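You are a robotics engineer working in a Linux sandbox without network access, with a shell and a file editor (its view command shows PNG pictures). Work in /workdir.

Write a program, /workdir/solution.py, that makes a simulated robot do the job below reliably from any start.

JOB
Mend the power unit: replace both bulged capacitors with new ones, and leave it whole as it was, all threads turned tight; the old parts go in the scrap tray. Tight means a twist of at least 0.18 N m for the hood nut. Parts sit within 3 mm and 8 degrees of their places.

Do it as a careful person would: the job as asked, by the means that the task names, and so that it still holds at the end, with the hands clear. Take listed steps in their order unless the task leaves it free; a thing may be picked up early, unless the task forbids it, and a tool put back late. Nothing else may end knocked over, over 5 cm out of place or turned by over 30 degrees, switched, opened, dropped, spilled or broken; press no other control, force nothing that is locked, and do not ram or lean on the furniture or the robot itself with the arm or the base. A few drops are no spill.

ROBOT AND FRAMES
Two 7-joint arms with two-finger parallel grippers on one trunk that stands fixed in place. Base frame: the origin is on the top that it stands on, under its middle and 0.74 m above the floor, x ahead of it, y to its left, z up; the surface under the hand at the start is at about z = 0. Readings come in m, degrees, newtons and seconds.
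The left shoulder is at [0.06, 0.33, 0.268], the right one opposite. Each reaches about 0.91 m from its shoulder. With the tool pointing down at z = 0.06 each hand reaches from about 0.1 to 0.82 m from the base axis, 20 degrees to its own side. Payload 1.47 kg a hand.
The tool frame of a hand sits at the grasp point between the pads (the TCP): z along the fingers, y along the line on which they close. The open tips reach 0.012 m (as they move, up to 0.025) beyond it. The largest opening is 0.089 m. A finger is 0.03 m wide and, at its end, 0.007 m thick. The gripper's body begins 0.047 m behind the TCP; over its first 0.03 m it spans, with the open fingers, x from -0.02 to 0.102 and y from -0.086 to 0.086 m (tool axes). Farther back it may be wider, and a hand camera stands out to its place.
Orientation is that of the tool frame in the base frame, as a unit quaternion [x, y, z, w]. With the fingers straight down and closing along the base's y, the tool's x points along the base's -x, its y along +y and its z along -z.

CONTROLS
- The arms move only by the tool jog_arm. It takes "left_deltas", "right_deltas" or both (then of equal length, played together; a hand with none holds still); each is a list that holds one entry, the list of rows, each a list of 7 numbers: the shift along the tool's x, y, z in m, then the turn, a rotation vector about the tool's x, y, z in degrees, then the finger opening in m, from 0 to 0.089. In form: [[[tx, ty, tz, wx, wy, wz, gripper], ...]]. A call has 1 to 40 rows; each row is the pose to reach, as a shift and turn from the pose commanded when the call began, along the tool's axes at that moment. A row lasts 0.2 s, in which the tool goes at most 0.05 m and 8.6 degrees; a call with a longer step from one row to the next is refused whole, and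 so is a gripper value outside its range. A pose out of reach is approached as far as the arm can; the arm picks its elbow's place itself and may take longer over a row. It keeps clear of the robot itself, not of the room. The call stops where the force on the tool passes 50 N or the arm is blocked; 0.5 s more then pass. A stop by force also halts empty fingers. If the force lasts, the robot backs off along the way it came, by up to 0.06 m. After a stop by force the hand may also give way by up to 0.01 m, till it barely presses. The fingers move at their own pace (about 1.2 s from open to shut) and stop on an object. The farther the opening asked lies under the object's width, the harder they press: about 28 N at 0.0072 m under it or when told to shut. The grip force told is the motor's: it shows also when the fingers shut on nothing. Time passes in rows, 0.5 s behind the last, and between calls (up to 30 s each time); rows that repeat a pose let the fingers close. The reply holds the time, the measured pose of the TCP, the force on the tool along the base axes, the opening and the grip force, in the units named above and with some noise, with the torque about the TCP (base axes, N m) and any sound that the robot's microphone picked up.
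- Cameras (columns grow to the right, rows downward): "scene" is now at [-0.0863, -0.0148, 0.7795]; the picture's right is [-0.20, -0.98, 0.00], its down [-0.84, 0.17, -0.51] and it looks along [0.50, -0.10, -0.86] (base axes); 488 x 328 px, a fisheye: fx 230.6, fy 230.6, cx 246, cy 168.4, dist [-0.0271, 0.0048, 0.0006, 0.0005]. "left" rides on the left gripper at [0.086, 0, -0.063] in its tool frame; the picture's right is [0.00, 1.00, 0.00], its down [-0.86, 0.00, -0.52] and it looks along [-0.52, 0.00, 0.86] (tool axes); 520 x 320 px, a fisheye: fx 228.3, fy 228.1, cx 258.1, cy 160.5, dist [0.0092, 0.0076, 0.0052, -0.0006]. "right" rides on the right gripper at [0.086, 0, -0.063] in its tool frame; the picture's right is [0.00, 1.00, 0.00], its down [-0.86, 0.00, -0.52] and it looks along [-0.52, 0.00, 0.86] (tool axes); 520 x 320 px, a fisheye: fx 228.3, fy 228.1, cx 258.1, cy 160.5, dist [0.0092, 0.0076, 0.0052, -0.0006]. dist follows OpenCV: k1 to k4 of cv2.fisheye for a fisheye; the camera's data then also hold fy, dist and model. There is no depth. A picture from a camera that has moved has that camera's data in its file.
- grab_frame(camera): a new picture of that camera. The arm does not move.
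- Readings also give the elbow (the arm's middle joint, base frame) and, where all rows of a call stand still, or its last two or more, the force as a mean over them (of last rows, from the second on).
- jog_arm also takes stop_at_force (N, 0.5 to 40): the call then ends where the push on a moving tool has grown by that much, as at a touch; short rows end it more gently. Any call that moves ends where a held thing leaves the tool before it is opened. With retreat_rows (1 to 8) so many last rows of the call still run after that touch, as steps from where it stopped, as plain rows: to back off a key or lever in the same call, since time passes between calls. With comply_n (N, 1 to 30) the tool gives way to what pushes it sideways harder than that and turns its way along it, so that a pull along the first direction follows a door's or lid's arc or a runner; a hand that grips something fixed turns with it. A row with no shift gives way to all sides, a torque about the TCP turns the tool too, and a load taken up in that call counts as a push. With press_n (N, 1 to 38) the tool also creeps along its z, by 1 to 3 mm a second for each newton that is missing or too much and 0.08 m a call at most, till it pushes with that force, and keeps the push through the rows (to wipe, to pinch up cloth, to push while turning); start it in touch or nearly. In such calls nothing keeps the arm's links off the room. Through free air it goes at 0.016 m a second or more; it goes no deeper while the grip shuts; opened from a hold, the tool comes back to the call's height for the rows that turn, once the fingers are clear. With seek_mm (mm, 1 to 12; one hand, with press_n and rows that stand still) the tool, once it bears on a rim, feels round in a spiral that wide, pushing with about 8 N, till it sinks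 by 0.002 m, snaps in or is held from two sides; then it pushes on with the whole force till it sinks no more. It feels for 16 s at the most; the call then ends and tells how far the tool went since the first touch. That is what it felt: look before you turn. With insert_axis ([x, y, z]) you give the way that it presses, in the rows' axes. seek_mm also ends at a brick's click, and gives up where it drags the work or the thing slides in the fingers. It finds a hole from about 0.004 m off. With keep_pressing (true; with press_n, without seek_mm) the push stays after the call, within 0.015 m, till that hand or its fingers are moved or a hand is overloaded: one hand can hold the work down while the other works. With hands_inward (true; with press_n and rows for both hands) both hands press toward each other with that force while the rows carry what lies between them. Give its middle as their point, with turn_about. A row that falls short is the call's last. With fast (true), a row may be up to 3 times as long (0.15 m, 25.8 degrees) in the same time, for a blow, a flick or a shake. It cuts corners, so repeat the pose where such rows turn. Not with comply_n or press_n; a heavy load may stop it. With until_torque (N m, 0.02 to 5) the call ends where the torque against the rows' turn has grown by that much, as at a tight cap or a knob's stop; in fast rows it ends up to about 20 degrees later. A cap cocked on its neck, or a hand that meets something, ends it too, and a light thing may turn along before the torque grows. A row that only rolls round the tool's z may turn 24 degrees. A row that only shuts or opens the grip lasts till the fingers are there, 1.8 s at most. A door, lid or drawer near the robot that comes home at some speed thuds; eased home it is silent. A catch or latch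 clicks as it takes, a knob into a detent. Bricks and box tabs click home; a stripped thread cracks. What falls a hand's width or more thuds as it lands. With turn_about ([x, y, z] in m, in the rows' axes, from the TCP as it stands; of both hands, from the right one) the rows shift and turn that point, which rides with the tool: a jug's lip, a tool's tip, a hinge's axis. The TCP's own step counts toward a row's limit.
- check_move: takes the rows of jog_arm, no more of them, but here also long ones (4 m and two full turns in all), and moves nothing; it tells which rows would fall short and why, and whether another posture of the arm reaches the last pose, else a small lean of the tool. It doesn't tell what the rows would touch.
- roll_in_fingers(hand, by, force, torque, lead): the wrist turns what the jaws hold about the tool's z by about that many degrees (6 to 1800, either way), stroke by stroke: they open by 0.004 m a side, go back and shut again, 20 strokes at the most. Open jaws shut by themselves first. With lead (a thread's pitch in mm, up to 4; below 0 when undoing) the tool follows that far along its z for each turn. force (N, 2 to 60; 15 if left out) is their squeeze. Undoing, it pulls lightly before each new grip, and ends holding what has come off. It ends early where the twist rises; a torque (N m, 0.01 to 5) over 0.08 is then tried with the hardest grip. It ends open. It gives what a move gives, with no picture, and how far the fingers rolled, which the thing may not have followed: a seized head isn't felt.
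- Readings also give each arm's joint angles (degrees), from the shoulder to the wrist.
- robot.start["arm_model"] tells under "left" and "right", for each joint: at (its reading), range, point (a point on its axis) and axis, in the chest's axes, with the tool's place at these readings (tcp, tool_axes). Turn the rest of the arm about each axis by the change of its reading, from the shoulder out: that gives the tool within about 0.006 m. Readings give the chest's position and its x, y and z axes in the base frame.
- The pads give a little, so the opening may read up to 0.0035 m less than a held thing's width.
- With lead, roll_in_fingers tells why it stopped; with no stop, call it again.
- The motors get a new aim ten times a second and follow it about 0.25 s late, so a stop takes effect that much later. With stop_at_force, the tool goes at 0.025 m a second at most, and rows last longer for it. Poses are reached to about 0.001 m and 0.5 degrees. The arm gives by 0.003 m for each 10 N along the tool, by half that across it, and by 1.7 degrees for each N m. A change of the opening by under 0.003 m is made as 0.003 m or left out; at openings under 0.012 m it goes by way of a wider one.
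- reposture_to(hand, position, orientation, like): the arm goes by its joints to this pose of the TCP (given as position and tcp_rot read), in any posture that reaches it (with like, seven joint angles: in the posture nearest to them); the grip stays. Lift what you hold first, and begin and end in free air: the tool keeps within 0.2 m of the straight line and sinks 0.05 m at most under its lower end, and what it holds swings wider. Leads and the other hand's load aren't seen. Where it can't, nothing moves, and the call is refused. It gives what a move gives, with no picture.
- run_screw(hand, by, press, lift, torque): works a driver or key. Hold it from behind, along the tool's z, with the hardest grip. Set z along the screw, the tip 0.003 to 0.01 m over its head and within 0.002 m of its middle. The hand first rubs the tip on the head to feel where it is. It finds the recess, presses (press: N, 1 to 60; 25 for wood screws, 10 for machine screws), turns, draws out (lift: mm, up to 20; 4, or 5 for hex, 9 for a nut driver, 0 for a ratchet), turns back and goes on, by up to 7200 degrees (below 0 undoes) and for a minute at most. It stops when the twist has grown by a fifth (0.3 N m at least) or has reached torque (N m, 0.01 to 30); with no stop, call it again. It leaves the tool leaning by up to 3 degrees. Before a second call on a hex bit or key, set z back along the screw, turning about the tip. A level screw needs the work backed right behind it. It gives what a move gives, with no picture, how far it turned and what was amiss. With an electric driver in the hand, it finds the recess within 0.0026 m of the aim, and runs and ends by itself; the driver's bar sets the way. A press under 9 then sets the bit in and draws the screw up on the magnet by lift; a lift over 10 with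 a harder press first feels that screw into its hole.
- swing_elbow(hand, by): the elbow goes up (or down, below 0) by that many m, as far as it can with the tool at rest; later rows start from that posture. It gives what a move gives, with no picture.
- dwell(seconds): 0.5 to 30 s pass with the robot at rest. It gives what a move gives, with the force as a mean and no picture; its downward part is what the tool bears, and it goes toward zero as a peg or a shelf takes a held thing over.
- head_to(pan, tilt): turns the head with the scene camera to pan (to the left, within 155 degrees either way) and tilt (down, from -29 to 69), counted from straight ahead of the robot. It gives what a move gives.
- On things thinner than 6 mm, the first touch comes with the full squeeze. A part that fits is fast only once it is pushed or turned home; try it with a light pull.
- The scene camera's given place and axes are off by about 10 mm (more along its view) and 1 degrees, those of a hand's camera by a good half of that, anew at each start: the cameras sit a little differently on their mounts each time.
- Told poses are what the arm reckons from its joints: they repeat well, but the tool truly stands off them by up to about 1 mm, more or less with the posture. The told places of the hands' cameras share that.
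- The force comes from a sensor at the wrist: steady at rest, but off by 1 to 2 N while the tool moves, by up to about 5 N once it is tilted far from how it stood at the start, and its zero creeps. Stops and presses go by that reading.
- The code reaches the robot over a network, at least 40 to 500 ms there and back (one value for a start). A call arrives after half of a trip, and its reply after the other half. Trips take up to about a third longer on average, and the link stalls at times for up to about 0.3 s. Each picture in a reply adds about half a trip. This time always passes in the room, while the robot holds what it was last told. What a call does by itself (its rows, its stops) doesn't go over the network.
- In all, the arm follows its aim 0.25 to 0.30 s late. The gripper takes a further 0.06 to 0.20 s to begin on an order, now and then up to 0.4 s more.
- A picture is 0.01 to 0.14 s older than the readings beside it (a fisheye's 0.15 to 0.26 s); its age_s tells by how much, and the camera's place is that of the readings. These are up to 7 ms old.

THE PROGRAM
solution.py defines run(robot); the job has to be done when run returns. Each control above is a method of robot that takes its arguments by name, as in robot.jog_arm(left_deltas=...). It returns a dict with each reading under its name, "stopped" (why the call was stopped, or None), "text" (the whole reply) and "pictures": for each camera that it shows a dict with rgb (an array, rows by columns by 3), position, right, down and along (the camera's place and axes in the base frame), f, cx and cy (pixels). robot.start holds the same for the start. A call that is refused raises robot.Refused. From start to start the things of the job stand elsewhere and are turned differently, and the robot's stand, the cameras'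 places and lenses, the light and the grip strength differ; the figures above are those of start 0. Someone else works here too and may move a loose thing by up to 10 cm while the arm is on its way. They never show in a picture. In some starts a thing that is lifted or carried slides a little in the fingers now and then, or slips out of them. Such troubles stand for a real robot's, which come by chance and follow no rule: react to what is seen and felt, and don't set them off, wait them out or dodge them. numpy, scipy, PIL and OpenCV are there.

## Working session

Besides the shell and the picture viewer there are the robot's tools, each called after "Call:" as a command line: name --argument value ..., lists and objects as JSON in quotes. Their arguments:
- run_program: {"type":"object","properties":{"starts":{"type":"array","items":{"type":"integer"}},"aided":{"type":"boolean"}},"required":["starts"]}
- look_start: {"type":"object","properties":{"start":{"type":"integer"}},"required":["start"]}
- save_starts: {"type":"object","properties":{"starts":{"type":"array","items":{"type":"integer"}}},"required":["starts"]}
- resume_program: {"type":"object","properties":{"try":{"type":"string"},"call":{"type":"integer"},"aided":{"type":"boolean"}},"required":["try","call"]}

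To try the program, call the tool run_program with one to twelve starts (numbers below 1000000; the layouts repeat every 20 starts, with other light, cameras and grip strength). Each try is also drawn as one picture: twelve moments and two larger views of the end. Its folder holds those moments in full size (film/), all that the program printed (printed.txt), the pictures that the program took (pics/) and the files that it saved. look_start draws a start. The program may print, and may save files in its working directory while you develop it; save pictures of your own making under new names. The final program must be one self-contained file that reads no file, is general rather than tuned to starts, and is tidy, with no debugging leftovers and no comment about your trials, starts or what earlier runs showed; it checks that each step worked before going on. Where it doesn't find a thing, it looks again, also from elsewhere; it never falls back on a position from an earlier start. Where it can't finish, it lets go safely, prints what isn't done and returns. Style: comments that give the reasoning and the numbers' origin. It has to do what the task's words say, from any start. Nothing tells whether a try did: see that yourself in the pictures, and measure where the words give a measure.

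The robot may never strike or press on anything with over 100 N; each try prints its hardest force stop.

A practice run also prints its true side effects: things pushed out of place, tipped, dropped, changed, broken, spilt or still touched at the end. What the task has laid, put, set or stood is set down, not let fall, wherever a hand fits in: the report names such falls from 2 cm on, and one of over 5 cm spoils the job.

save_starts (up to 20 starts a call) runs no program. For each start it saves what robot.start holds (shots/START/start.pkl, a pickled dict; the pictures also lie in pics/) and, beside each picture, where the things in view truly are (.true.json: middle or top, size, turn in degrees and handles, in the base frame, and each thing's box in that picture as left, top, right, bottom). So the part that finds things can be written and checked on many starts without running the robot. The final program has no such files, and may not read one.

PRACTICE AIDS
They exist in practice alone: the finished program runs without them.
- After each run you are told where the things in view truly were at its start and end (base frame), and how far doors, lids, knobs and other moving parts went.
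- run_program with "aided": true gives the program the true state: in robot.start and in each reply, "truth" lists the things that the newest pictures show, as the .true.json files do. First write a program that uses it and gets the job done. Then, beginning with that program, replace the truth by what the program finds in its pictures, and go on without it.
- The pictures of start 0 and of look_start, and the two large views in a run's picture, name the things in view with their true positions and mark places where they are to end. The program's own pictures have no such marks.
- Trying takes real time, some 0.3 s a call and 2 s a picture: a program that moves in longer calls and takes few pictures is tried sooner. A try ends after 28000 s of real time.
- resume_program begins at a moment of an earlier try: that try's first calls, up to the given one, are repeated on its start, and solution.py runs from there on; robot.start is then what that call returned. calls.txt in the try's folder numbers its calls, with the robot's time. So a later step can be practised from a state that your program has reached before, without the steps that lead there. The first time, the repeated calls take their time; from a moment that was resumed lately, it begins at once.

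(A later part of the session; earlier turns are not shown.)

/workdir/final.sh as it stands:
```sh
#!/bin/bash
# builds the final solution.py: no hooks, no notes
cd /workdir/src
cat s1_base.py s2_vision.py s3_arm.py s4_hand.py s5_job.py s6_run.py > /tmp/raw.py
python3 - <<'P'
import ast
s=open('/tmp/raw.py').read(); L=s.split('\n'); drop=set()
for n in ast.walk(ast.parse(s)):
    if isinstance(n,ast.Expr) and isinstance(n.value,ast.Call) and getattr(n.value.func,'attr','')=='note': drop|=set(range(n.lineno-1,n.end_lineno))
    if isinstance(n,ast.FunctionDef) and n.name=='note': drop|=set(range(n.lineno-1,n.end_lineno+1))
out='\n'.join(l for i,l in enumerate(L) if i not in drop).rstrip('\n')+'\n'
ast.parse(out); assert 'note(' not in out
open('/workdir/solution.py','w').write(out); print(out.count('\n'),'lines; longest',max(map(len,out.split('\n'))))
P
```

```bash
cd /workdir; sed -n 800,1190p src/s5_job.py; cat src/s6_run.py
```

```text
        Shadows match by up to 0.55, and so may a capacitor in shade: such a find is the last resort.
        So is a standing one that the fingers could not get at, for the other may be in their way."""
        finds = []
        for (cap, quality, _), view in self.loose_caps(bulged):
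            if stands(cap) and any(apart(cap.p, place) < 0.006 for place, _ in self.moves):
                quality = min(quality, 0.59)
            if quality > 0.5:
                finds.append((quality, cap, view))
            if quality > 0.6:
                break
        if not finds:
            raise Trouble('no such capacitor is to be found')
        _, cap, view = max(finds, key=lambda find: find[0])
        if upright(cap):                                                # its stripe does not show from above
            cap = turned_to(cap, self.side_yaw(cap.p) + 180)
        self.loose['capacitor'] = cap
        others = [other.pose for other in self.cap_guesses(view, cap.p) if apart(other.pose.p, cap.p) > 0.02 and other.quality > 0.7]
        return cap, self.blocks() + [cap_block(other) for other in others]

    def in_holder(self, cap, within=0.004):
        return upright(cap) and any(apart(cap.p, self.holder([0, y, 0])) < within for y in HOLES)

    def take_standing(self, cap):
        """Grips a standing capacitor from above, with the camera on its stripe if the wrist can."""
        arm, views = self.arm, []
        for _ in range(4):
            self.travel(Stance(cap.p + [0, 0, CAP_ABOVE + 0.04], arm.easy_yaw(cap.p, cap.yaw + 180)), 0.037)
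            views.append(self.look())
            guess = search(views[-1], CAP, cap.p, 0.005, [cap.R @ R for R in STANDING_TURNS])[0].pose
            guess = turned_to(guess, stripe_heading(views, guess))
            if self.in_holder(guess, 0.006):                            # then it rests on its flat underside
                match = fit(views, CAP, level(guess.p, self.holder.p[2] + CAP_H / 2, guess.yaw))
            else:
                match = fit(views, CAP, guess, rise=0.003, tilt=4)
            self.note('standing', match.quality, match.pose.p * 1000, match.pose.yaw, guess.yaw)
            if fit(views[-1:], CAP, match.pose).quality < 0.3:         # 0.4 in shade, 0.2 at most if it is gone
                raise Trouble('the capacitor is no longer where it was seen')
            turned, cap = wrap(match.pose.yaw - cap.yaw), match.pose
            if abs(turned) < 15:
                break
        stance = Stance(cap([0, 0, CAP_ABOVE]), arm.easy_yaw(cap.p, cap.yaw + 180))
        self.untried(cap, 'grip')
        arm.go(raised(stance, 0.03), exact=True)
        self.grip('capacitor', cap, stance, 2 * CAP_R)
        return cap

    def take_lying(self, cap, blocks, leaning):
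        """Grips a lying capacitor across its body if the fingers have room; returns whether they had.

        leaning: the hand leans 20 degrees towards its top, so that at 70 it would stand upright."""
        if stands(cap):
            return not leaning and self.take_anyhow(cap, blocks)
        arm = self.arm
        towards, pitch = heading(cap.R[:, 2]), np.degrees(np.arcsin(cap.R[2, 2]))
        yaw = arm.easy_yaw(cap.p, towards + 180, 360 if leaning else 180)
        grasps = side_grasps(cap, yaw, pitch - 20, (0.006, 0.011, 0.003)) if leaning else side_grasps(cap, yaw, 0.0, (0, 0.008, -0.008))
        room, stance, opening = roomiest(grasps, blocks)
        self.note('room', leaning, room, wrap(yaw - towards, 180), opening)
        above = Stance(at_height(cap.p, TRAVEL_Z), yaw)
        if abs(wrap(yaw - towards, 180)) > 1 or room < 0.002 or not arm.reaches(above, raised(stance, 0.05), stance) \
                or not self.untried(cap, 'leaning grip' if leaning else 'grip'):
            return False
        self.travel(above, opening)
        arm.go(raised(stance, 0.05))
        match = fit([self.look()], CAP, cap, tilt=1)
        self.note('pregrasp', match.quality, (match.pose.p - cap.p) * 1000)
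        if match.quality < 0.15 or apart(match.pose.p, cap.p) > 0.003:  # it is in the hand's shade
            raise Trouble('the capacitor is no longer where it was seen')
        arm.go(raised(stance, 0.03), exact=True)
        self.grip('capacitor', cap, stance, 2 * CAP_R)
        arm.go(raised(stance, 0.05), above)
        return True

    def take_anyhow(self, cap, blocks):
        """Lifts a capacitor in any pose if the fingers have room; returns whether they had."""
        room, stance, opening = roomiest(any_grasps(cap, heading(cap.R[:, 2])), blocks)
        self.note('fish', room, stance and (stance.p - cap.p) * 1000, stance and stance.yaw, opening)
        if room < 0.0005 or not self.untried(cap, 'grip'):
            return False
        stance = stance._replace(yaw=self.arm.easy_yaw(stance.p, stance.yaw, 180))
        self.travel(stance._replace(p=at_height(stance.p, cap_block(cap).top.p[2] + 0.010 + REACH_OF_TIPS)), opening, exact=True)
        self.grip('capacitor', cap, stance, 2 * CAP_R)
        if self.arm.lift(0.155):
            self.untried(cap, 'grip')
            raise Trouble('the fallen capacitor is caught')
        return True

    def drag_clear(self, cap, blocks):
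        """Slides a hemmed-in capacitor to where the fingers fit, their tips riding on its back."""
        arm = self.arm
        yaw = arm.easy_yaw(cap.p, heading(cap.R[:, 2]), 180)
        rides = [(Stance(cap.p + turn('z', yaw) @ [along, aside, 0.011 + REACH_OF_TIPS], yaw), 0.012)
                 for aside in (0, 0.003, -0.003) for along in (0, 0.008, -0.008, 0.016, -0.016)]
        room, stance, _ = roomiest(rides, blocks)
        if room < 0:                                                    # then crosswise, by friction alone
            stance = roomiest(rides + [(rides[0][0]._replace(yaw=arm.easy_yaw(cap.p, yaw + 90, 180)), 0.012)], blocks)[1]
        outline = cap_block(cap)
        body = at_height(outline.top.p, cap.p[2]) + chop(rectangle(outline.half_x, outline.half_y, 0), 0.004)[:, 0] @ outline.top.R.T
        hand = tool_pose(stance)(gripper_points(0.012))

        def squeeze(points, shift):
            way = min(clearance(points + shift * share, blocks) for share in (0.2, 0.4, 0.6, 0.8, 1))
            return max(min(clearance(points, blocks), 0.002) - way, 0)

        def merit(shift):
            room = roomiest(side_grasps(Pose(cap.p + shift, cap.R), yaw, 0, [0]), blocks)[0]
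            spare = min(clearance(body + shift, blocks), 0.018)
            return room + spare / 5 - 3 * (squeeze(body, shift) + squeeze(hand, shift)) - np.linalg.norm(shift) / 100

        shifts = [outline.top.R @ turn('z', angle) @ [length, 0, 0] for length in (0.015, 0.03, 0.045, 0.06) for angle in range(0, 360, 30)]
        shifts = sorted((shift for shift in shifts if not self.over_unit(cap.p) or self.over_unit(cap.p + shift, -0.01)), key=merit, reverse=True)
        shift = next((shift for shift in shifts if self.untried(cap, ('drag', heading(shift) // 60))), shifts[0])
        self.note('drag', shift * 1000, (stance.p - cap.p) * 1000)
        self.travel(stance._replace(p=at_height(stance.p, outline.top.p[2] + 0.010 + REACH_OF_TIPS)), 0.012, exact=True)
        if arm.feel(raised(stance, -0.004), 3, stride=0.002):
            arm.play(arm.line(arm.aim, arm.aim._replace(p=arm.aim.p + shift), 0.012, 0.003), press_n=5)
            arm.aim = arm.aim._replace(p=arm.pose.p)
        arm.go(raised(arm.aim, 0.04))
        self.loose['capacitor'] = Pose(cap.p + shift, cap.R)

    def cap_in_unit(self):
        """The pose of a capacitor that has fallen on the circuit board, or None.

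        It may lean in any way among the other parts, so it is looked at from four sides."""
        self.sight_unit()
        views, near = [], self.loose['capacitor'].p
        for _ in range(2):
            point = self.unit(np.clip(self.unit.local(near), [-0.03, -0.08, TRAVEL_Z], [0.03, 0.08, TRAVEL_Z]))
            for yaw in self.arm.middle_yaw(point) + np.array([-135, -45, 45, 135]):
                self.travel(Stance(point, yaw), 0.089)
                views.append(self.look())
            cap, hidden = stray_cap(views, self.unit, unit_blocks(self.unit, self.filled))
            self.note('stray', hidden, self.unit.local(cap.p) * 1000, cap.R[:, 2])
            if hidden < 100:
                return None
            if apart(cap.p, near) < 0.045:
                break
            near = cap.p
        self.loose['capacitor'] = cap
        return cap

    def fish_out(self):
        """Lifts a fallen capacitor out of the unit; returns whether there was one."""
        for _ in range(5):
            cap = 'capacitor' in self.loose and self.over_unit(self.loose['capacitor'].p, 0.05) and self.cap_in_unit()
            if not cap or self.take_anyhow(cap, self.blocks()):
                return bool(cap)
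            self.drag_clear(cap, self.blocks())
        raise Trouble('the fallen capacitor cannot be gripped')

    # ------------------------------------------------------------------------ old capacitors

    def socket(self, y):
        """A seated capacitor's pose in the unit's frame; every stripe faces the same end."""
        return level([0, y], BOARD_Z + CAP_H / 2, -90)

    def tell_bulged(self):
        self.sight_unit()
        views = [self.look_at(self.unit([0, y, BOARD_Z + CAP_H]), self.unit.yaw + 180, 0.15) for y in (0.044, -0.044)]
        stains = {y: stained(views, self.unit @ self.socket(y)) for y in SOCKETS}
        self.note('stains', stains)
        ranked = sorted(SOCKETS, key=stains.get, reverse=True)
        if stains[ranked[1]] < 2 * stains[ranked[2]] + 0.05:
            raise Trouble('it is not clear which capacitors are bulged')
        self.bulged = sorted(ranked[:2])
        self.scrapped = self.tray_share(self.locate_tray())

    def tray_floor(self, x=0.0, y=0.0):
        return self.tray @ Pose([x, y, TRAY_FLOOR_Z - TRAY_Z])

    def tray_share(self, view):
        share = covered(view, self.tray_floor(), 0.04, 0.056)
        self.note('tray share', share)
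        return share

    def tray_gained(self):
        """Whether one more capacitor lies in the tray; it hides 0.08 of the floor, or 0.04 on end."""
        share = self.tray_share(self.locate_tray())
        if share < self.scrapped + 0.02:
            return False
        self.scrapped = share
        self.loose.pop('capacitor', None)
        return True

    def pull(self, y):
        """Draws a bulged capacitor straight out of its socket, which takes about 9 N."""
        arm = self.arm
        self.travel(Stance(self.unit([0, y, 0.108]), self.unit.yaw + 90), 0.035)
        view = self.look()
        self.check_unit(view)
        cap = self.unit @ self.socket(y)
        self.note('old', fit([view], CAP, cap).quality, stained([view], cap))
        if stained([view], cap) < 0.2:
            if 'capacitor' in self.loose:                               # it came out before it slipped
                self.filled.discard(y)
            raise Moved('the bulged capacitor is not where it was')
        stance = Stance(cap.p + [0, 0, CAP_ABOVE], cap.yaw + 180)
        arm.descend(raised(stance, 0.03), exact=True)
        self.grip('capacitor', cap, stance, 2 * CAP_R)
        if arm.feel(raised(stance, 0.02), 25, stride=0.003):
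            raise Trouble('the capacitor does not come out')
        self.filled.discard(y)

    def retrieve(self):
        """Picks up an old capacitor that has fallen beside the unit."""
        for _ in range(4):
            cap, blocks = self.find_loose(bulged=True)
            if upright(cap):
                return self.take_standing(cap)
            if self.take_lying(cap, blocks, leaning=False):
                return cap
            self.drag_clear(cap, blocks)
        raise Trouble('the fallen capacitor cannot be gripped')

    def scrap(self):
        """Sets the held capacitor down on the barer half of the tray's floor."""
        arm = self.arm
        self.travel(Stance(at_height(self.tray.p, 0.155), self.side_yaw(self.tray.p)), over=0.155)
        view = self.locate_tray()
        spot = min((self.tray_floor(y=y) for y in (0.029, -0.029)), key=lambda spot: covered(view, spot, 0.035, 0.02))
        yaw = arm.easy_yaw(spot.p, spot.yaw, 180)
        # Upright it would balance on its pins.  From 12 degrees on it surely tips, and is given room to.
        lean = 18.0 * (self.held.R[2, 2] < -0.94)
        cap = tool_pose(Stance(spot.p, yaw, lean)) @ self.held
        point = spot.p + [0, 0, resting_height(cap)] + turn('z', yaw) @ [-0.012 * bool(lean), 0, 0]
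        stance = stance_for(self.held, point, yaw, lean)
        self.travel(raised(stance, 0.02))
        self.lower(stance, 0.008)
        self.note('scrap', arm.pose.p[2] - stance.p[2])
        self.loose['capacitor'] = self.release(0.036)

    def remove_cap(self, index):
        y = self.bulged[index]
        if y in self.filled:
            self.pull(y)
        elif self.tray_gained():
            return
        elif not self.fish_out():
            self.retrieve()
        self.scrap()
        if not self.tray_gained():
            raise Trouble('the old capacitor is not in the tray')

    # ------------------------------------------------------------------------ new capacitors

    def stand_in_holder(self, blocks):
        """Stands the held capacitor in a free hole of the holder; returns its pose there."""
        arm = self.arm
        view = self.locate_holder()
        holes = [self.holder @ Pose([0, y, 0]) for y in HOLES]
        self.note('holes', [fit([view], HOLE, hole).quality for hole in holes])
        holes = sorted((hole.p + [0, 0, CAP_H / 2] for hole in holes if fit([view], HOLE, hole).quality > 0.6),
                       key=lambda hole: -apart(hole, self.unit.p))
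        leaning = stance_for(self.held, np.zeros(3), 0).lean > 30
        yaws = LEANING_YAWS if leaning else [self.unit.yaw - 90 - yaw_in_hand(self.held)]
        stances = [stance_for(self.held, hole, arm.easy_yaw(hole, yaw)) for hole in holes for yaw in yaws]
        # The hole allows 2 mm either way, but the capacitor may have slid or tipped in the fingers.
        cap = self.lean_down(stances, blocks, 0.036, (0, 0.003, -0.003, 0.006, -0.006), home=0.0045)
        if not cap:
            self.lay_aside()
            raise Trouble('the pins do not find the hole in the holder')
        self.loose['capacitor'] = Pose(min(holes, key=lambda hole: apart(hole, cap.p)), turn('z', cap.yaw))
        return self.loose['capacitor']

    def lay_aside(self):
        """Lays the held capacitor down where it can be taken with a leaning hand."""
        arm = self.arm
        spot = self.free_spot(self.site @ level([-0.135, -0.08], MAT_Z, 0), 0.035, 0.04)
        lean = 40.0 * (self.held.R[2, 2] > 0.8)                         # on its flat top it tips only beyond 32 degrees
        cap = tool_pose(Stance(np.zeros(3), 0.0, lean)) @ self.held
        yaw = arm.easy_yaw(spot.p, self.site.yaw - 90 - heading(cap.R[:, 2]))
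        stance = stance_for(self.held, spot.p + [0, 0, resting_height(cap)], yaw, lean)
        self.travel(raised(stance, 0.014))
        self.lower(stance, MAT_Z + 0.004)
        self.note('aside', arm.pose.p[2] - stance.p[2])
        self.loose['capacitor'] = self.release(0.036)

    def standing_spare(self):
        """Finds a spare and, if it lies, stands it in the holder."""
        for _ in range(6):
            cap, blocks = self.find_loose(bulged=False)
            if upright(cap):
                return cap, blocks
            if self.take_lying(cap, blocks, leaning=True):
                return self.stand_in_holder(blocks), blocks
            if self.take_lying(cap, blocks, leaning=False):
                self.lay_aside()
            else:
                self.drag_clear(cap, blocks)
        raise Trouble('no spare capacitor could be stood up')

    def take_spare(self):
        """Ends with a new capacitor held from above, its stripe towards the camera."""
        cap, blocks = self.standing_spare()
        for _ in range(3):
            cap = self.take_standing(cap)
            if self.in_holder(cap) and abs(wrap(yaw_in_hand(self.held) - 180)) < 10:
                self.haven = cap.p, self.arm.aim.yaw
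                return
            cap = self.stand_in_holder(blocks)
        raise Trouble('the spare capacitor cannot be gripped square')

    def plug_in(self, seat):
        """Pushes the held capacitor into its socket till it is heard to snap home.

        The pins slide from 10 N on, and find their holes from about a millimetre off; after a miss
        the aim is moved round by that much.  Feeling round would tip the capacitor in the fingers."""
        arm = self.arm
        for shift in ((0, 0), (0, -0.001), (0.001, 0), (-0.001, 0), (0, 0.001)):
            stance = self.aim_load(HELD_CAP, seat, PIN_H)
            stance = stance._replace(p=stance.p + [*shift, 0])
            arm.go(raised(stance, PIN_H + 0.003), exact=True)
            arm.heard = ''
            self.lower(stance)
            self.note('touch', (arm.pose.p - stance.p) * 1000, arm.force)
            for force in (18, 26, 26):                                  # pins that bind go on at a harder push
                arm.press(force, 2.0, comply_n=1)
                self.note('pushed', (arm.pose.p - stance.p) * 1000, arm.force)
                arm.press(2, 1.6, comply_n=1)                           # left strained, the arm would spring sideways
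                self.note('eased', (arm.pose.p - stance.p) * 1000, arm.force)
                if 'snap' in arm.heard:
                    return
                if apart(arm.pose.p, stance.p) > 0.0025:                # the pins skid over the socket
                    break
            if arm.lift(stance.p[2] + PIN_H + 0.006):
                break
        raise Trouble('the capacitor does not go in')

    def install_cap(self, index):
        y = self.bulged[index]
        if y in self.filled:                                            # an earlier try got that far
            return
        seat = self.socket(y)
        self.sight_unit()
        if self.fish_out():
            self.lay_aside()
        self.take_spare()
        self.recheck(HELD_CAP, self.look())
        self.travel(raised(self.seat_stance(HELD_CAP, seat), 0.06), over=0.155)
        self.arm.descend(raised(self.seat_stance(HELD_CAP, seat), PIN_H + 0.006))
        self.plug_in(seat)
        self.filled.add(y)
        self.loose.pop('capacitor', None)
        self.release(0.035, 0.04)
        self.note('new', (match := fit([self.look()], CAP, self.unit @ seat, rise=0.004, tilt=3)).quality, (self.unit.local(match.pose.p) - seat.p) * 1000, match.pose.yaw - self.unit.yaw, match.pose.R[:2, 2] * 57.3)

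    # ------------------------------------------------------------------------ all of it

    def park_right_arm(self):
        """Out to its own side, turning with the shoulder so that the wrist stays as it is."""
        arm = Arm(self.robot, 'right')
        up = Stance(np.array([0.3, arm.aim.p[1], 0.36]), arm.aim.yaw)
        arm.go(arm.aim._replace(p=at_height(arm.aim.p, 0.36)), up, Stance(np.array([0.2, -0.6, 0.36]), arm.aim.yaw - 90))

    def withdraw(self):
        """High over the front of the unit."""
        self.travel(Stance(self.site([-0.02, -0.05, 0.22]), self.site.yaw + 90))

    def attempt(self, step, *arguments, tries=8):
        """Runs a step, which must be able to start from whatever an earlier try left behind."""
        moved = False
        for left in reversed(range(tries)):
            try:
                if self.site and abs(self.arm.joints[2]) > 30:          # straight moves let the elbow wander
                    self.withdraw()
                    self.arm.straighten()
                if moved:
                    self.sight_unit()
                return step(*arguments)
            except (Trouble, self.robot.Refused) as trouble:
                print(f'{step.__name__.replace("_", " ")}: {trouble}')
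                moved = isinstance(trouble, Moved)
                self.let_go()
                if not left:
                    raise

    def steps(self):
        """(what, how, with what), in the leaflet's order."""
        return [('clear the right arm away', self.park_right_arm), ('find the unit', self.find_unit),
                *[(f'take the {part.name} off', self.take_off, part) for part in (*NUTS, HOOD_PART, BAR_PART)],
                ('tell the bulged capacitors', self.tell_bulged),
                *[(f'scrap bulged capacitor {k + 1}', self.remove_cap, k) for k in range(2)],
                *[(f'fit new capacitor {k + 1}', self.install_cap, k) for k in range(2)],
                *[(f'put the {part.name} back', self.put_back, part) for part in (BAR_PART, HOOD_PART, *NUTS)],
                *[(f'tighten the {nut.name}', self.tighten, nut) for nut in NUTS],
                ('withdraw the hand', self.withdraw)]


def run(robot):
    job = Job(robot)
    steps = job.steps()
    for done, (_, step, *arguments) in enumerate(steps):
        try:
            job.attempt(step, *arguments)
        except Exception as error:                                      # whatever it was, the hand must end clear
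            job.let_go()
            print(f'Stopped: {error}.  Not done: ' + ', '.join(what for what, *_ in steps[done:]) + '.')
            return
    print('Done: both capacitors are replaced, the old ones are in the tray and the nuts are tight.')
```

```bash
cd /workdir; cat dev/ed.py; cat src/hooks.py src/d_all.py src/d_mix.py; ./final.sh; awk 'length>125{print FILENAME": "FNR": "length}' solution.py | wc -l; awk 'length>132{print FNR": "length": "$0}' solution.py
```

```text
def sub(f, old, new, count=1):
    p='/workdir/src/'+f; s=open(p).read()
    assert s.count(old)>=1, ('missing', old[:60])
    assert count!=1 or s.count(old)==1, ('ambiguous', old[:60])
    open(p,'w').write(s.replace(old,new))
def cut(f, a, b, new):
    p='/workdir/src/'+f; s=open(p).read()
    assert s.count(a)==1, ('start', s.count(a), a[:60])
    i=s.index(a); j=s.index(b,i+1) if b else len(s)
    open(p,'w').write(s[:i]+new+s[j:])
# ---------------------------------------------------------------------------- DEV HOOKS
import sys, pickle, base64, zlib, traceback, time
np.set_printoptions(suppress=True, linewidth=250, precision=2)
def _f(x):
    if isinstance(x, (float, np.floating)): return f'{x:.4g}' if abs(x) < 0.1 else f'{x:.2f}'
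    if isinstance(x, dict): return '{' + ', '.join(f'{k}: {_f(v)}' for k, v in x.items()) + '}'
    if isinstance(x, (list, tuple)): return '(' + ', '.join(_f(v) for v in x) + ')'
    return str(x)
class Spy:
    def __init__(s, robot, n0=0):
        s._r, s.start, s.Refused, s.n, s.t, s.truth, s.seen = robot, robot.start, robot.Refused, n0, 0, None, {}
    def __getattr__(s, name):
        def call(**kw):
            r = getattr(s._r, name)(**kw); s.n += 1
            s.t = r.get('time_s', s.t)
            assert s.t < CAP_T, 'time cap'
            if r.get('truth'): s.truth = r['truth']
            side = 'right' if 'right_deltas' in kw else 'left'
            opt = {k: v for k, v in kw.items() if not k.endswith('deltas')}
            extra = [l for l in r['text'].split('\n') if not l.startswith(('left_', 'right_', 'time_s', 'chest', 'head pan', 'stopped', 'taken', 'truth'))]
            if name == 'check_move': print(f'  [{s.n}] check', r['text'][:150].replace('\n', ' '))
            elif name == 'grab_frame': print(f'  [{s.n}] t={s.t} pic')
            else:
                R = Rotation.from_quat(r[side + '_tcp_rot']).as_matrix()
                rows = len(kw[side + '_deltas'][0]) if side + '_deltas' in kw else ''
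                print(f"  [{s.n}] t={s.t} {side[0]}{rows} {opt or ''} p={np.round(np.array(r[side+'_position'])*1000,1)} yaw={heading(R[:,1])-90:.1f} lean={np.degrees(np.arctan2(R[2,0],-R[2,2])):.1f} F={r[side+'_contact_force']} Tz={r[side+'_wrist_torque'][2]} w={r[side+'_gripper_width']} q={np.round(r[side+'_joint angles']).astype(int)} {'STOP ' + str(r['stopped'])[:90] if r['stopped'] else ''}", *[e[:160] for e in extra])
            sys.stdout.flush()
            return r
        return call
Job.note = lambda self, *w: print('*', *[_f(x) for x in w])
_look, _views = Job.look, []
def _spied_look(self):
    v = _look(self)
    _views.append(dict(n=self.robot.n, tool=(v.tool.p, v.tool.R), mount=(self.mount.p, self.mount.R), truth=self.robot.truth,
                       unit=self.unit and (self.unit.p, self.unit.R), w=self.arm.width))
    pickle.dump(_views, open('views.pkl', 'wb'))
    return v
Job.look = _spied_look
def _pack(x):
    if isinstance(x, Pose): return ('@P', x.p.tolist(), x.R.tolist())
    if isinstance(x, Stance): return ('@S', x.p.tolist(), float(x.yaw), float(x.lean))
    if isinstance(x, np.ndarray): return ('@A', x.tolist())
    if isinstance(x, np.generic): return x.item()
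    if isinstance(x, dict): return {k: _pack(v) for k, v in x.items()}
    if isinstance(x, list): return [_pack(v) for v in x]
    if isinstance(x, tuple): return ('@T', [_pack(v) for v in x])
    return x
def _unpack(x):
    if isinstance(x, tuple) and x and x[0] == '@P': return Pose(x[1], np.array(x[2]))
    if isinstance(x, tuple) and x and x[0] == '@S': return Stance(np.array(x[1]), x[2], x[3])
    if isinstance(x, tuple) and x and x[0] == '@A': return np.array(x[1])
    if isinstance(x, tuple) and x and x[0] == '@T': return tuple(_unpack(v) for v in x[1])
    if isinstance(x, dict): return {k: _unpack(v) for k, v in x.items()}
    if isinstance(x, list): return [_unpack(v) for v in x]
    return x
def checkpoint(job, k):
    st = dict(step=k, n=job.robot.n, job=_pack({a: b for a, b in job.__dict__.items() if a not in ('robot', 'arm')}),
              arm=_pack({a: getattr(job.arm, a) for a in ('aim', 'opening', 'holding')}))
    open('states.txt', 'a').write(repr(st) + '\n')
def restore(robot, st):
    job = Job.__new__(Job); job.robot = robot; job.arm = Arm(robot, 'left')
    job.__dict__.update(_unpack(st['job'])); job.arm.__dict__.update(_unpack(st['arm']))
    return job
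STATE, TRIES, CAP_T = None, 3, 1400
def dev_run(robot, body):
    out = sys.stdout; sys.stdout = open('log.txt', 'w'); msg = 'END ok'
    print('*', __import__('os').getcwd())
    spy = Spy(robot, STATE['n'] if STATE else 0)
    try:
        body(restore(spy, STATE) if STATE else Job(spy))
    except Exception as e:
        traceback.print_exc(file=sys.stdout); msg = f'END {type(e).__name__} {e}'[:200]
    print(msg, spy.t); sys.stdout.close(); sys.stdout = out
    print(msg, spy.t, [l.strip()[:70] for l in open('log.txt') if l[0] not in ' *=ETD<\n'][:6])
START = int(__import__('os').getcwd().split('start')[-1]) if 'start' in __import__('os').getcwd() else -1
def do_steps(job, which=range(99)):
    for k, (name, step, *args) in enumerate(job.steps()):
        if k not in which or STATE and k < STATE['step']: continue
        print('==', k, name, job.robot.t); checkpoint(job, k)
        job.attempt(step, *args, tries=TRIES)
    checkpoint(job, 99)
def run(robot): dev_run(robot, do_steps)
CAP_T, TRIES = 2000, 6
def body(job):
    rng = np.random.default_rng(START + 11)
    targets = set() if START % 2 == 0 else {int(rng.choice([4, 12, 12]))}
    if START == 167: targets = {4, 12}
    print('* targets', targets)
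    arm, play, now = job.arm, job.arm.play, [0]
    def faulty(rows, **options):
        length = np.linalg.norm(rows[-1][0].p - arm.aim.p)
        if now[0] in targets and job.load and arm.holding and length > 0.03 and len(rows) < 33 and rng.random() < 0.7 and 'press_n' not in options:
            k = int(rng.integers(0, len(rows)))
            if rows[k][0].p[2] > 0.08:
                targets.discard(now[0])
                print('== DROP', job.load, np.round(job.unit.local(rows[k][0].p) * 1000))
                rows = rows[:k] + [(rows[k][0], arm.holding + 0.012), (rows[k][0], arm.holding + 0.012), (rows[k][0], 0)]
                play(rows, **options)
                arm.holding = None
                raise Dropped('the part slipped out of the fingers')
        return play(rows, **options)
    arm.play = faulty
    stand = job.stand_in_holder
    def slid(blocks):
        by = float(rng.choice([0.003, 0.0055]))
        print('* SLID', by); job.held = Pose(job.held.p - [0, 0, by], job.held.R)
        return stand(blocks)
    job.stand_in_holder = slid
    for k in range(len(job.steps())):
        now[0] = k; do_steps(job, [k])
def run(robot): dev_run(robot, body)
2191 lines; longest 146
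25
465: 138:         guess = max((fit([small], PATCHES, match.pose, rise=0.02, tilt=10) for match in rough[:12]), key=lambda match: match.quality).pose
902: 133:     return [Block(site @ Pose([LEAFLET_X + back + 0.1, 0, top]), 0.1, 0.2) for back, top in ((0, 0.07), (0.045, 0.14), (0.09, 0.28))]
1400: 135:         ways = [(yaw, aside, beside) for beside in (0, 0.0045, -0.0045) for aside in part.asides for yaw in self.grip_yaws(part, pose)]
1407: 139:         self.travel(backed(grasp(pose, yaw, *offsets), 0.04), part.opening, max(TRAVEL_Z, pose.p[2] + part.shape.size * pose.slant + 0.05))
1761: 144:         states = [(MAT_Z + CAP_R, [lying(towards, roll) for towards in range(0, 180, 15) for roll in (0, 60, -60, 180)], sum(LYING_GROUPS, [])),
1762: 134:                   (HOLDER_Z + CAP_H / 2, STANDING_TURNS[::3], STANDING_TURNS), (MAT_Z + CAP_H / 2, UPENDED_TURNS[::3], UPENDED_TURNS)]
1765: 140:             poses = [match.pose for match in scan(view, CAP, at_height(place, z), 0.15, rough) if self.could_be_loose(view, match.pose)][:8]
1802: 137:                     if match.quality > 0.44 and looks_bulged(views, match.pose) == bulged and self.could_be_loose(views[1], match.pose) \
1825: 133:         others = [other.pose for other in self.cap_guesses(view, cap.p) if apart(other.pose.p, cap.p) > 0.02 and other.quality > 0.7]
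1863: 136:         grasps = side_grasps(cap, yaw, pitch - 20, (0.006, 0.011, 0.003)) if leaning else side_grasps(cap, yaw, 0.0, (0, 0.008, -0.008))
1902: 133:         body = at_height(outline.top.p, cap.p[2]) + chop(rectangle(outline.half_x, outline.half_y, 0), 0.004)[:, 0] @ outline.top.R.T
1914: 140:         shifts = [outline.top.R @ turn('z', angle) @ [length, 0, 0] for length in (0.015, 0.03, 0.045, 0.06) for angle in range(0, 360, 30)]
1915: 146:         shifts = sorted((shift for shift in shifts if not self.over_unit(cap.p) or self.over_unit(cap.p + shift, -0.01)), key=merit, reverse=True)
```

```bash
cd /workdir; awk 'length>120{print FNR": "length": "$0}' solution.py
```

```text
443: 130:     return best_of(fit(views, shape, Pose(guess.p + rise * sight, guess.R), rise=0.004) for rise in np.linspace(-0.008, 0.008, 5))
449: 125:         groups = [[np.eye(3)]] + [[turn('z', yaw) @ turn('y', angle)] for angle in (25, 55, 90) for yaw in range(0, 360, 40)]
451: 126:         groups = [[turn('z', guess.yaw + yaw) @ turn('x', angle) for yaw in range(-12, 13, 3)] for angle in range(-24, 25, 6)]
453: 125:     return best_of(fit(views, shape, search(views[0], shape, guess.p + rise * sight, 0.02, turns)[0].pose, rise=0.01, tilt=8)
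465: 138:         guess = max((fit([small], PATCHES, match.pose, rise=0.02, tilt=10) for match in rough[:12]), key=lambda match: match.quality).pose
580: 122:     x = np.linalg.lstsq(terms, np.concatenate([camera.p - tool.p for tool, camera in zip(tools, cameras)]), rcond=None)[0]
604: 121:             return mount.nudged(x[:6] * np.repeat([0.001, 1], 3)), hood.nudged([x[6] / 1000, x[7] / 1000, 0, 0, 0, x[8]])
807: 130:             self.read(self.robot.reposture_to(hand=self.side, position=self.aim.p.tolist(), orientation=orientation, like=joints))
902: 133:     return [Block(site @ Pose([LEAFLET_X + back + 0.1, 0, top]), 0.1, 0.2) for back, top in ((0, 0.07), (0.045, 0.14), (0.09, 0.28))]
1047: 129: Part = namedtuple('Part', 'name shape height step blocks seat above width opening rest room asides', defaults=[None] * 7 + [[0]])
1048: 132: NUTS = [Part(name, NUT, NUT_H, 180, nut_blocks, Pose([0, stud, HOOD_Z + NUT_H]), 0.0145, 2 * NUT_R, 0.040, (x, 0.296), (0.03, 0.03),
1051: 130: HOOD_PART = Part('hood', HOOD, HOOD_H, 3, hood_blocks, Pose([0, 0, HOOD_Z]), 0.028, 0.016, 0.040, (-0.005, 0.205), (0.066, 0.117))
1052: 130: BAR_PART = Part('clamp bar', BAR, BAR_H, 2, bar_blocks, Pose([0, 0, BAR_Z]), 0.0187, 0.016, 0.032, (-0.005, 0.336), (0.016, 0.11),
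1187: 130:         return Pose(at_height(pose.p, floor + part.height), turn('z', pose.yaw) if stands(pose) else lying(heading(pose.R[:, 2])))
1221: 122:             views = [self.look_at(match.pose.p + turn('z', yaw) @ [0, y, 0], yaw, z, shape.size) for y in (0.035, -0.035)]
1256: 125:                 if not any(wanted(match, 0.75) or np.linalg.norm(match.pose.p - guess.pose.p) < 0.004 for match, _ in finds):
1274: 121:         self.holder = level(pose.p, min(self.floors(pose.p, 0.02), key=lambda z: abs(z + HOLDER_PART.height - pose.p[2]))
1294: 130:             rough = [scan(view, HOOD, np.array([0.37, y, HOOD_Z + rise]), 0.16, turns)[0] for rise in np.linspace(-0.02, 0.02, 5)]
1376: 121:         if match.quality < (0.55 if shape in (HOOD, BAR) else 0.4):     # out of place lengthwise, these still half match
1395: 122:             if part is HOOD_PART and slope(pose) > 5:                   # square to its top, or the handle would be missed
1400: 135:         ways = [(yaw, aside, beside) for beside in (0, 0.0045, -0.0045) for aside in part.asides for yaw in self.grip_yaws(part, pose)]
1407: 139:         self.travel(backed(grasp(pose, yaw, *offsets), 0.04), part.opening, max(TRAVEL_Z, pose.p[2] + part.shape.size * pose.slant + 0.05))
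1509: 123:             if self.lies_clear(part, pose) and (part.shape is not NUT or self.site.local(pose.p)[1] > part.rest[1] - 0.01):
1570: 121:         home = SEATED + max(touch - entry, 0)                           # an early touch: it hangs lower than was thought
1597: 126:         stances = [stance_for(self.held, spot.p, arm.easy_yaw(spot.p, yaw), 72.0) for yaw in (90, 75, 105, 60, 120, 135, 150)]
1642: 125:             self.hood_seat = self.unit.inverse() @ level(pose.p, HOOD_Z, self.unit.yaw + wrap(pose.yaw - self.unit.yaw, 180))
1733: 123:         floors = [TRAY_FLOOR_Z] if self.in_tray(point) else [floor for floor in self.floors(point, 0.02) if floor <= MAT_Z]
1737: 121:         match = best_of(fit(views, CAP, search(view, CAP, at_height(point, z), reach, turns)[0].pose, rise=0.006, tilt=8)
1744: 121:         tipped = [Rotation.from_rotvec(across * angle, degrees=True).as_matrix() @ cap.R for angle in (-14, 14, -28, 28)]
1753: 126:             cap = fit(views, CAP, Pose(at_height(cap.p, floor + CAP_R), lying(heading(cap.R[:, 2]), -heading(cap.R[2])))).pose
1761: 144:         states = [(MAT_Z + CAP_R, [lying(towards, roll) for towards in range(0, 180, 15) for roll in (0, 60, -60, 180)], sum(LYING_GROUPS, [])),
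1762: 134:                   (HOLDER_Z + CAP_H / 2, STANDING_TURNS[::3], STANDING_TURNS), (MAT_Z + CAP_H / 2, UPENDED_TURNS[::3], UPENDED_TURNS)]
1765: 140:             poses = [match.pose for match in scan(view, CAP, at_height(place, z), 0.15, rough) if self.could_be_loose(view, match.pose)][:8]
1802: 137:                     if match.quality > 0.44 and looks_bulged(views, match.pose) == bulged and self.could_be_loose(views[1], match.pose) \
1825: 133:         others = [other.pose for other in self.cap_guesses(view, cap.p) if apart(other.pose.p, cap.p) > 0.02 and other.quality > 0.7]
1863: 136:         grasps = side_grasps(cap, yaw, pitch - 20, (0.006, 0.011, 0.003)) if leaning else side_grasps(cap, yaw, 0.0, (0, 0.008, -0.008))
1885: 129:         self.travel(stance._replace(p=at_height(stance.p, cap_block(cap).top.p[2] + 0.010 + REACH_OF_TIPS)), opening, exact=True)
1900: 121:             stance = roomiest(rides + [(rides[0][0]._replace(yaw=arm.easy_yaw(cap.p, yaw + 90, 180)), 0.012)], blocks)[1]
1902: 133:         body = at_height(outline.top.p, cap.p[2]) + chop(rectangle(outline.half_x, outline.half_y, 0), 0.004)[:, 0] @ outline.top.R.T
1914: 140:         shifts = [outline.top.R @ turn('z', angle) @ [length, 0, 0] for length in (0.015, 0.03, 0.045, 0.06) for angle in range(0, 360, 30)]
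1915: 146:         shifts = sorted((shift for shift in shifts if not self.over_unit(cap.p) or self.over_unit(cap.p + shift, -0.01)), key=merit, reverse=True)
2145: 121:         arm.go(arm.aim._replace(p=at_height(arm.aim.p, 0.36)), up, Stance(np.array([0.2, -0.6, 0.36]), arm.aim.yaw - 90))
```

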